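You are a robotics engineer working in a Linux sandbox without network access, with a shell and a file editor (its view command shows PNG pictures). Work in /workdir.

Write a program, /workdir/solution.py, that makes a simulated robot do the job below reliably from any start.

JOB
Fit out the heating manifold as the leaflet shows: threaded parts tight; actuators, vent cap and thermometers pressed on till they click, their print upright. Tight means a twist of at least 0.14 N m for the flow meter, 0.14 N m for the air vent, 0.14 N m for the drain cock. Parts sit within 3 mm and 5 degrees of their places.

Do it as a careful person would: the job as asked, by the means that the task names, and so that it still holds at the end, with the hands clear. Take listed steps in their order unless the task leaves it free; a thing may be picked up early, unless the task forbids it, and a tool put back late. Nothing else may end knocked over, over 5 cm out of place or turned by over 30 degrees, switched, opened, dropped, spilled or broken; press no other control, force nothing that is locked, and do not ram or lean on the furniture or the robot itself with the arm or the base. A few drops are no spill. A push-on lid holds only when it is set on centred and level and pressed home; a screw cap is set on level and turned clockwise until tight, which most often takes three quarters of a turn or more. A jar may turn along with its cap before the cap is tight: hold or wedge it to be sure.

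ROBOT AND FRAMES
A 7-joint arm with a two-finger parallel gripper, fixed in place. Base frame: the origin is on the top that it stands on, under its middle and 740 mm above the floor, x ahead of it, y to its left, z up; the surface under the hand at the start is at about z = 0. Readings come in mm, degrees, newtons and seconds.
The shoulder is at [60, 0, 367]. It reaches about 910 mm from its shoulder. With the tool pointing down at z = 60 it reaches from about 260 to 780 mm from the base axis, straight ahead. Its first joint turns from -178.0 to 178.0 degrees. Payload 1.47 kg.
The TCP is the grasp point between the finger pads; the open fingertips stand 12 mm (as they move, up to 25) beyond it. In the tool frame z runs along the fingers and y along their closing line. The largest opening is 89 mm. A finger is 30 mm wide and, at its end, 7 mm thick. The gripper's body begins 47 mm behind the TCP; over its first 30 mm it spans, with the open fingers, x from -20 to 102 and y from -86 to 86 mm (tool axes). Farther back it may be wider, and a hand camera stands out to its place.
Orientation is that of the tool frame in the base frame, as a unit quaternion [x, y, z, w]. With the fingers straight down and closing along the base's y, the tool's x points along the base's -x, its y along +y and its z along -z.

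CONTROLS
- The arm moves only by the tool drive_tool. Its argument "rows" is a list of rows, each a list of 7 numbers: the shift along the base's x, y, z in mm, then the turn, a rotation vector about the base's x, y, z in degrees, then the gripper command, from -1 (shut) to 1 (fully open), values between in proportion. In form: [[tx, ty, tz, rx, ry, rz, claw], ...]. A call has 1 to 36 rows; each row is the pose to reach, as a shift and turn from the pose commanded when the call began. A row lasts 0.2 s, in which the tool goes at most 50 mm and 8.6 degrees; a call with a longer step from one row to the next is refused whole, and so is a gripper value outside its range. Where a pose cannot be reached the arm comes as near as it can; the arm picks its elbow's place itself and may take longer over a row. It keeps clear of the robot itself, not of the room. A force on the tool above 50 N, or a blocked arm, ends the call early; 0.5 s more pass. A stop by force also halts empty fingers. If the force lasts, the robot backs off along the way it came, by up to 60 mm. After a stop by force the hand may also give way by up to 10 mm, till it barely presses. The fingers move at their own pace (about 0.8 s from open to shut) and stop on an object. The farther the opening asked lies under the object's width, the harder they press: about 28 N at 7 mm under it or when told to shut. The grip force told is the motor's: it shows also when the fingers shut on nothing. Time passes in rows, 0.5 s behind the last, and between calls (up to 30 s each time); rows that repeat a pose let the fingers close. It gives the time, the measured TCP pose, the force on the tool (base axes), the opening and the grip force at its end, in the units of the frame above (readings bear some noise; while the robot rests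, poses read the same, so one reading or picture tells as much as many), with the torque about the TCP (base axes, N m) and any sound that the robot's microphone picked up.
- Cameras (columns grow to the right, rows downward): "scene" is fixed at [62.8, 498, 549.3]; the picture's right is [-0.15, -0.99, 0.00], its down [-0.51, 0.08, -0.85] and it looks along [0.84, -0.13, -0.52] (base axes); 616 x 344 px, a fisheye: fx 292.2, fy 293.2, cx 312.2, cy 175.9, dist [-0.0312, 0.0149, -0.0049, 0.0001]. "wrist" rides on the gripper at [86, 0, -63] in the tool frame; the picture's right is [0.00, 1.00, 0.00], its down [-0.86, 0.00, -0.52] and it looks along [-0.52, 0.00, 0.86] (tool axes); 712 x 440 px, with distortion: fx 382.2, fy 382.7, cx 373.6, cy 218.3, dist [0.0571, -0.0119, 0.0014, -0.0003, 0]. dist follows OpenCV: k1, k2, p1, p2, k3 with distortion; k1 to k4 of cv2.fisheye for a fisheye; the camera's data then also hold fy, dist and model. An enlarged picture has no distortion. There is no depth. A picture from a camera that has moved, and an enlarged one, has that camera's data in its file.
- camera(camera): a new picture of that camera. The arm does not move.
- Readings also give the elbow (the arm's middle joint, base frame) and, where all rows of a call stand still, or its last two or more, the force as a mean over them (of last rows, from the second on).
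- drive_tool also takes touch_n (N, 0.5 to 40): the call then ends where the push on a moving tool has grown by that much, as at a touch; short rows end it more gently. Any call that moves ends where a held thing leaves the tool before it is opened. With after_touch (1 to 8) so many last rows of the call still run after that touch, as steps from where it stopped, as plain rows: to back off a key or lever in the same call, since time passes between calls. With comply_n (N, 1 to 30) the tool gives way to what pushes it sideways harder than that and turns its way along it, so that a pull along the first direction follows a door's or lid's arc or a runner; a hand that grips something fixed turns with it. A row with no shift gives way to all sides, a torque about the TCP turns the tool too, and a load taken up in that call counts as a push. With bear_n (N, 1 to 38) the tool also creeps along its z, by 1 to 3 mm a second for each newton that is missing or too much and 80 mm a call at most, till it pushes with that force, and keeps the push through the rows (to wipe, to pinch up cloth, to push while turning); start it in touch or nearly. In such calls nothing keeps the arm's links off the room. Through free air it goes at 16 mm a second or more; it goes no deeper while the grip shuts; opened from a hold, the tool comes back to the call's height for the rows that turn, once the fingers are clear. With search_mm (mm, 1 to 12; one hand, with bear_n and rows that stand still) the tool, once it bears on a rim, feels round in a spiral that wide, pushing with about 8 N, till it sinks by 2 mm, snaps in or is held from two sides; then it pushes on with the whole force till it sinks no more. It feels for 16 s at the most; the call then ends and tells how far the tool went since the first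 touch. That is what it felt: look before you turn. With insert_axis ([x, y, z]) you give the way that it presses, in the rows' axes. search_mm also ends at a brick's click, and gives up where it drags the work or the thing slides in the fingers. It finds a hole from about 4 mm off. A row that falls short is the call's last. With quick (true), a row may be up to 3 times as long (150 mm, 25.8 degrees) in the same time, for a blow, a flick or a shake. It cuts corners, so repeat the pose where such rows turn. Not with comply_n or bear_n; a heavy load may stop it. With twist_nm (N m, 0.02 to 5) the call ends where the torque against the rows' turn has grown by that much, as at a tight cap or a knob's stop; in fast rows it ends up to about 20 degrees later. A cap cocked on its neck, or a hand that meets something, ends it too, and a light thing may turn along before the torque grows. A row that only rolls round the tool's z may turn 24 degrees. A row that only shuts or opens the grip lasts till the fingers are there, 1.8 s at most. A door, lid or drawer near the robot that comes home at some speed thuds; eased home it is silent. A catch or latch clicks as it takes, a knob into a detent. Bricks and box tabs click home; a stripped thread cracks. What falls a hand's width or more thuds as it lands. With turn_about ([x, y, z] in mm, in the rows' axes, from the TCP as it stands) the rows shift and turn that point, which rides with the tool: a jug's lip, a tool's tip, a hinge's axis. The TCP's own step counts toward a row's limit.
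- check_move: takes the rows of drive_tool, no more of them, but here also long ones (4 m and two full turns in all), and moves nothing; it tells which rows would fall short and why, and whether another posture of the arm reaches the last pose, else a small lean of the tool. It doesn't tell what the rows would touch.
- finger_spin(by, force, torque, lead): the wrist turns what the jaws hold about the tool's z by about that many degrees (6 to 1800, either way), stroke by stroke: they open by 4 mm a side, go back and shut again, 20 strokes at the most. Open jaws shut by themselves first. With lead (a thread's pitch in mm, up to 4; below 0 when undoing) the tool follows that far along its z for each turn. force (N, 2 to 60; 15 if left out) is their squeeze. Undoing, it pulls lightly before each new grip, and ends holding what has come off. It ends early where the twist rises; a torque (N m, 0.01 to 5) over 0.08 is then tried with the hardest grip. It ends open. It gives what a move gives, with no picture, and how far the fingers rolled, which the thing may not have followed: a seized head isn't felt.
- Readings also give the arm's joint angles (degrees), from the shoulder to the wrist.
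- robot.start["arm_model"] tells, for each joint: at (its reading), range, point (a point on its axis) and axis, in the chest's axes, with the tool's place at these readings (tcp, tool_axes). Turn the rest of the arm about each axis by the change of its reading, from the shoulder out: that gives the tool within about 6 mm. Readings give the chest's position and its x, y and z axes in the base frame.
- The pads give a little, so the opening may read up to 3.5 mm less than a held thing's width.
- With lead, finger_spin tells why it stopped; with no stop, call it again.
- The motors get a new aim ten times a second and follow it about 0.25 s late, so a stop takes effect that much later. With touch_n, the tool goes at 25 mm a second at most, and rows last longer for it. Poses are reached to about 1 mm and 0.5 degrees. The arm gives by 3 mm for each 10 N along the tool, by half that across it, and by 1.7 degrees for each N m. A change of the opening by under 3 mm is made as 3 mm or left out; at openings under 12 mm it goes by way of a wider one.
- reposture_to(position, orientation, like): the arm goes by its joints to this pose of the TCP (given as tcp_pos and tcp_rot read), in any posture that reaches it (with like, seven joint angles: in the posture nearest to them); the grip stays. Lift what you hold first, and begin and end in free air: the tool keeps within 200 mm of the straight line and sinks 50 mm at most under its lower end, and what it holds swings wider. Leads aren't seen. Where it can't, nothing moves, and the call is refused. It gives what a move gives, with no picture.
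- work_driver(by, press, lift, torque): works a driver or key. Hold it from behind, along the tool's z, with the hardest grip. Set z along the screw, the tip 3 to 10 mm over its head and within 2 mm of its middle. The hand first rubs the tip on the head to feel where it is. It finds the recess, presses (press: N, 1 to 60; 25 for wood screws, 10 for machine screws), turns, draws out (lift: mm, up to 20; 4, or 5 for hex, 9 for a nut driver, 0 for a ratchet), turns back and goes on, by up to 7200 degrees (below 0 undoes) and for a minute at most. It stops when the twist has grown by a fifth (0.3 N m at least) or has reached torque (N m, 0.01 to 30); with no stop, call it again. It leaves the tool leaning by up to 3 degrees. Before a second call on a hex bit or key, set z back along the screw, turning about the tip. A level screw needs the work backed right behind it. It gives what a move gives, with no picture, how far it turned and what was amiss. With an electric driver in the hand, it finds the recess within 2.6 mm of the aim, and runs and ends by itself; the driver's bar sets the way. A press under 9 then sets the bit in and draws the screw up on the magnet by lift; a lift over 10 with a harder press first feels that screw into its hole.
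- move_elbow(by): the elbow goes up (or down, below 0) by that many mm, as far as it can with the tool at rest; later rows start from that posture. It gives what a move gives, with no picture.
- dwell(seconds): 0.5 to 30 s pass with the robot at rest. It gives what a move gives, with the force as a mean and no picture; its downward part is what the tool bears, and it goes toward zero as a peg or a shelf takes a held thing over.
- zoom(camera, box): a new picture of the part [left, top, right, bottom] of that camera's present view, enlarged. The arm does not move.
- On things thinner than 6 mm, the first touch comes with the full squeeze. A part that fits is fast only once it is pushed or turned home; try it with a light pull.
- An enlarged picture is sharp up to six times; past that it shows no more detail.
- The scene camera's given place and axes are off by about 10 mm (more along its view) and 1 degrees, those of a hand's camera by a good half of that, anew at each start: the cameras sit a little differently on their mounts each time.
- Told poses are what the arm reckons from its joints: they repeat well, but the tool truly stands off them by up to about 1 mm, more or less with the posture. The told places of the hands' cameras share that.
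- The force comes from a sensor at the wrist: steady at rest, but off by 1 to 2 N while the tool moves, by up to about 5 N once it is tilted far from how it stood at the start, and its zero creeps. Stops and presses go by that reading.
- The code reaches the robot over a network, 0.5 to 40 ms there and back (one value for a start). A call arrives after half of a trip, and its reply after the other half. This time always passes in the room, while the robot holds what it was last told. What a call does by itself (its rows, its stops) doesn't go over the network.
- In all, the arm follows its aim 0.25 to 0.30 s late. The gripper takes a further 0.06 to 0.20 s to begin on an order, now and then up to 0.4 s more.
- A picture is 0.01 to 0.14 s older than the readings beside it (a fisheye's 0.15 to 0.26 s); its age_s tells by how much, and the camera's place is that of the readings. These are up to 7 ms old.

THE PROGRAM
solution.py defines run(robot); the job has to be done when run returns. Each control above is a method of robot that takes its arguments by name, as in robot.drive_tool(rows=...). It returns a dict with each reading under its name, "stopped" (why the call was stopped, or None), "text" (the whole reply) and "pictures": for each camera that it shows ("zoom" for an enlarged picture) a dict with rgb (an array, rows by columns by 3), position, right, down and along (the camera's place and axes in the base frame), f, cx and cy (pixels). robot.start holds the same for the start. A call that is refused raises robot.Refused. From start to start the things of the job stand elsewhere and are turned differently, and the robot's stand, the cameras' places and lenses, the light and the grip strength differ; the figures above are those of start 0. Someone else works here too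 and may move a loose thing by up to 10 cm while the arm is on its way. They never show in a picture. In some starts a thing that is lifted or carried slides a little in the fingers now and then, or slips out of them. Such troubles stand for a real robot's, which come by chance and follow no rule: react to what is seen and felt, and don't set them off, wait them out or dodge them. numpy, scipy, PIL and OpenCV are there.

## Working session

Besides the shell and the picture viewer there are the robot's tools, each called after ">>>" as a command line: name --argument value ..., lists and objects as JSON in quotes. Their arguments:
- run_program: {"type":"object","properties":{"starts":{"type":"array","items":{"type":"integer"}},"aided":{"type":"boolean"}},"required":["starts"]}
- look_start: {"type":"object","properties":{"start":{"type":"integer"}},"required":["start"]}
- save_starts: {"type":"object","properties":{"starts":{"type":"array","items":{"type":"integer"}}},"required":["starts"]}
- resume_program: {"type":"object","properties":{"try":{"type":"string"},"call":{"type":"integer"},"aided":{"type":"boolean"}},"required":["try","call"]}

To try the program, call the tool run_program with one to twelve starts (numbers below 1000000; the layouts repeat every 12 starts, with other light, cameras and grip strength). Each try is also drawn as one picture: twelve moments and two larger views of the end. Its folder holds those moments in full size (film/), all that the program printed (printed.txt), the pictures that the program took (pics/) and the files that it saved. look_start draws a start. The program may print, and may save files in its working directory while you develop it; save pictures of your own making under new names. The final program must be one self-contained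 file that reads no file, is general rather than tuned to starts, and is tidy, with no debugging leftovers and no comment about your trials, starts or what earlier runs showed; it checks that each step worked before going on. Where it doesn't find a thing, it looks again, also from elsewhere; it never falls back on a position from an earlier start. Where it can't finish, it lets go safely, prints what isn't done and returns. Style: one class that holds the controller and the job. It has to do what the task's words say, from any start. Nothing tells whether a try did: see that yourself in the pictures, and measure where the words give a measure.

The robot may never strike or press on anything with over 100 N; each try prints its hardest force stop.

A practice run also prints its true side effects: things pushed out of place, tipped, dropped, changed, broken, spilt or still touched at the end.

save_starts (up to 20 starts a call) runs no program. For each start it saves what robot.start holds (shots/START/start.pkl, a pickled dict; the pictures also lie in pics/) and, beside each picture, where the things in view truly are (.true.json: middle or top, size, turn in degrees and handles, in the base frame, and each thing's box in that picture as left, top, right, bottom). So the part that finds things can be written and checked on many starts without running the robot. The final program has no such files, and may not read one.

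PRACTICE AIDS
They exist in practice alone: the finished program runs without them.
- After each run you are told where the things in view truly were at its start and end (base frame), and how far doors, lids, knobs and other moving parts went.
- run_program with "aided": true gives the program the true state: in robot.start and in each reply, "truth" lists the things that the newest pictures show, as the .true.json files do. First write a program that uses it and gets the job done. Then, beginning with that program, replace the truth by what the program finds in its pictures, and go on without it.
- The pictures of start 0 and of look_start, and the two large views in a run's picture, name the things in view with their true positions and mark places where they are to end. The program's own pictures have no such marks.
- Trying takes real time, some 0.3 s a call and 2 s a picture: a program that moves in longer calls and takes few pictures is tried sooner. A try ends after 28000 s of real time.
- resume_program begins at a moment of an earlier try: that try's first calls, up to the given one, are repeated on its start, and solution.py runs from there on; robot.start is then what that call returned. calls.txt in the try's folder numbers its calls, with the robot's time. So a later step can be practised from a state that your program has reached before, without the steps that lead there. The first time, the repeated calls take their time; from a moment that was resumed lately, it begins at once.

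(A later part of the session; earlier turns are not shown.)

```bash
cd /workdir; cat runs/064_start309/printed.txt; tail -n 60 runs/064_start309/calls.txt; ls runs/064_start309/pics | tail -n 30
```

```text
setback: the valve insert needs another grasp
setback: a move was stopped: the held thing left the tool; the commanded pose is now the measured one
setback: the hand cannot get at the actuator
not done: actuator at port 8: the hand cannot get at the actuator
16 of 17 parts fitted and checked
1160 1841.2 s check_move
1161 1842.4 s drive_tool
1162 1845.3 s drive_tool
1163 1847.1 s drive_tool
1164 1847.8 s drive_tool
1165 1848.8 s drive_tool
1166 1850.2 s reposture_to
1167 1851.7 s reposture_to
1168 1853.0 s reposture_to
1169 1854.9 s reposture_to
1170 1856.0 s reposture_to
1171 1857.8 s reposture_to
1172 1857.8 s check_move
1173 1858.5 s drive_tool
1174 1860.6 s drive_tool
1175 1861.4 s drive_tool
1176 1862.2 s drive_tool
1177 1862.9 s drive_tool
1178 1863.7 s drive_tool
1179 1864.5 s drive_tool
1180 1866.1 s drive_tool
1181 1867.6 s drive_tool
1182 1869.2 s drive_tool
1183 1870.0 s drive_tool
1184 1870.9 s drive_tool
1185 1872.3 s drive_tool
1186 1872.3 s zoom
1187 1873.4 s drive_tool
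1188 1874.6 s reposture_to
1189 1874.6 s check_move
1190 1875.4 s drive_tool
1191 1877.7 s drive_tool
1192 1879.5 s drive_tool
1193 1880.3 s drive_tool
1194 1881.6 s drive_tool
1195 1882.8 s drive_tool
1196 1884.0 s drive_tool
1197 1884.0 s zoom
1198 1885.9 s drive_tool
1199 1887.2 s reposture_to
1200 1888.7 s reposture_to
1201 1888.7 s check_move
1202 1891.4 s drive_tool
1203 1893.4 s drive_tool
1204 1894.2 s drive_tool
1205 1895.0 s drive_tool
1206 1895.8 s drive_tool
1207 1896.5 s drive_tool
1208 1897.3 s drive_tool
1209 1898.1 s drive_tool
1210 1898.8 s drive_tool
1211 1899.6 s drive_tool
1212 1900.4 s drive_tool
1213 1901.2 s drive_tool
1214 1901.9 s drive_tool
1215 1902.7 s drive_tool
1216 1903.5 s drive_tool
1217 1904.4 s drive_tool
1218 1904.4 s zoom
1219 1908.5 s drive_tool
394_wrist.json
394_wrist.png
441_wrist.json
441_wrist.png
481_wrist.json
481_wrist.png
523_wrist.json
523_wrist.png
612_wrist.json
612_wrist.png
696_wrist.json
696_wrist.png
697_zoom.json
697_zoom.png
699_wrist.json
699_wrist.png
700_zoom.json
700_zoom.png
704_wrist.json
704_wrist.png
760_wrist.json
760_wrist.png
765_wrist.json
765_wrist.png
836_wrist.json
836_wrist.png
917_wrist.json
917_wrist.png
985_wrist.json
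985_wrist.png
```

View /workdir/runs/064_start309/film.png

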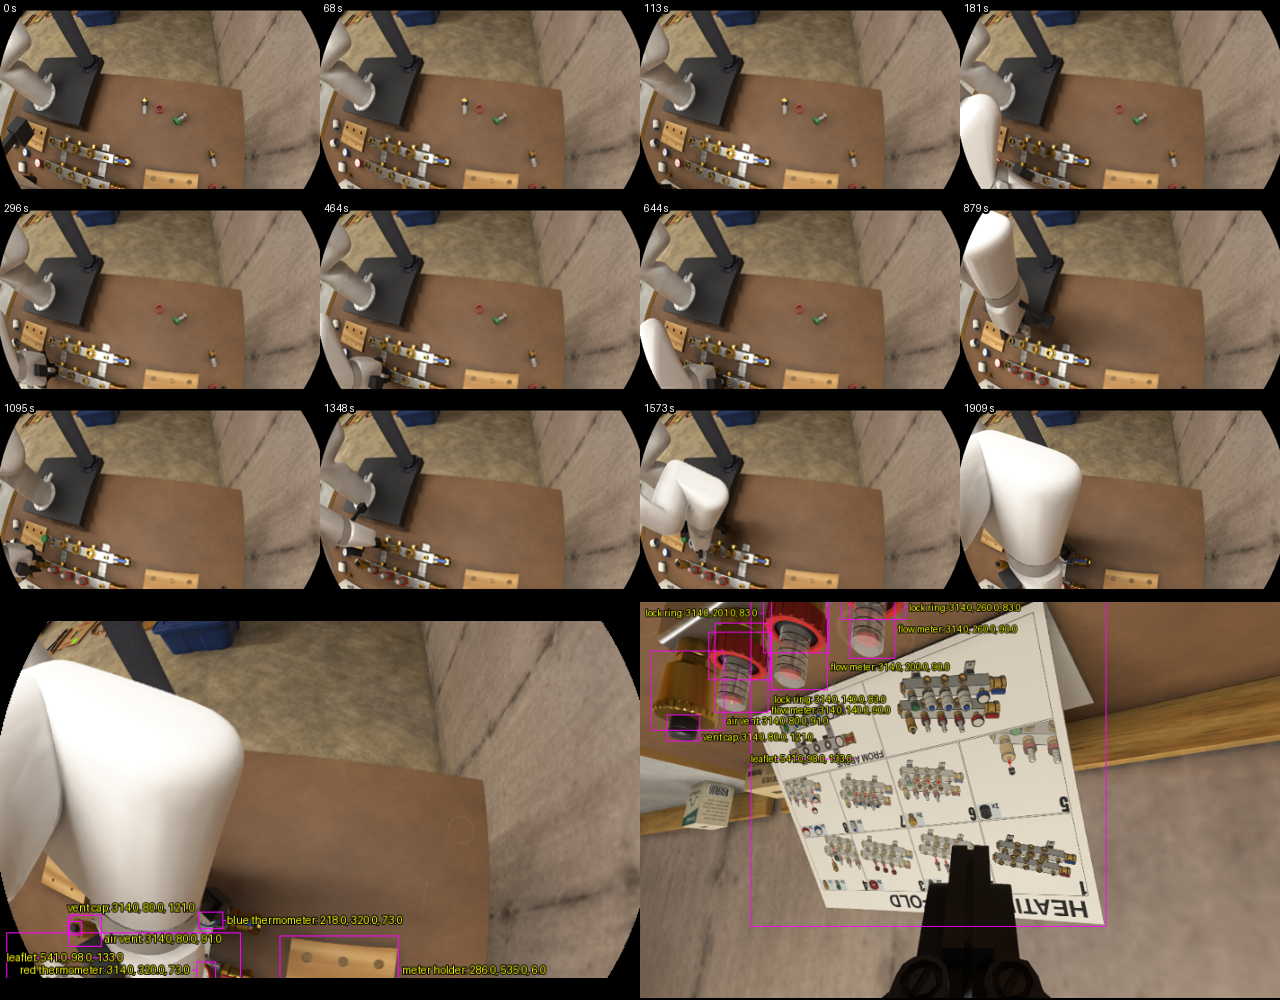

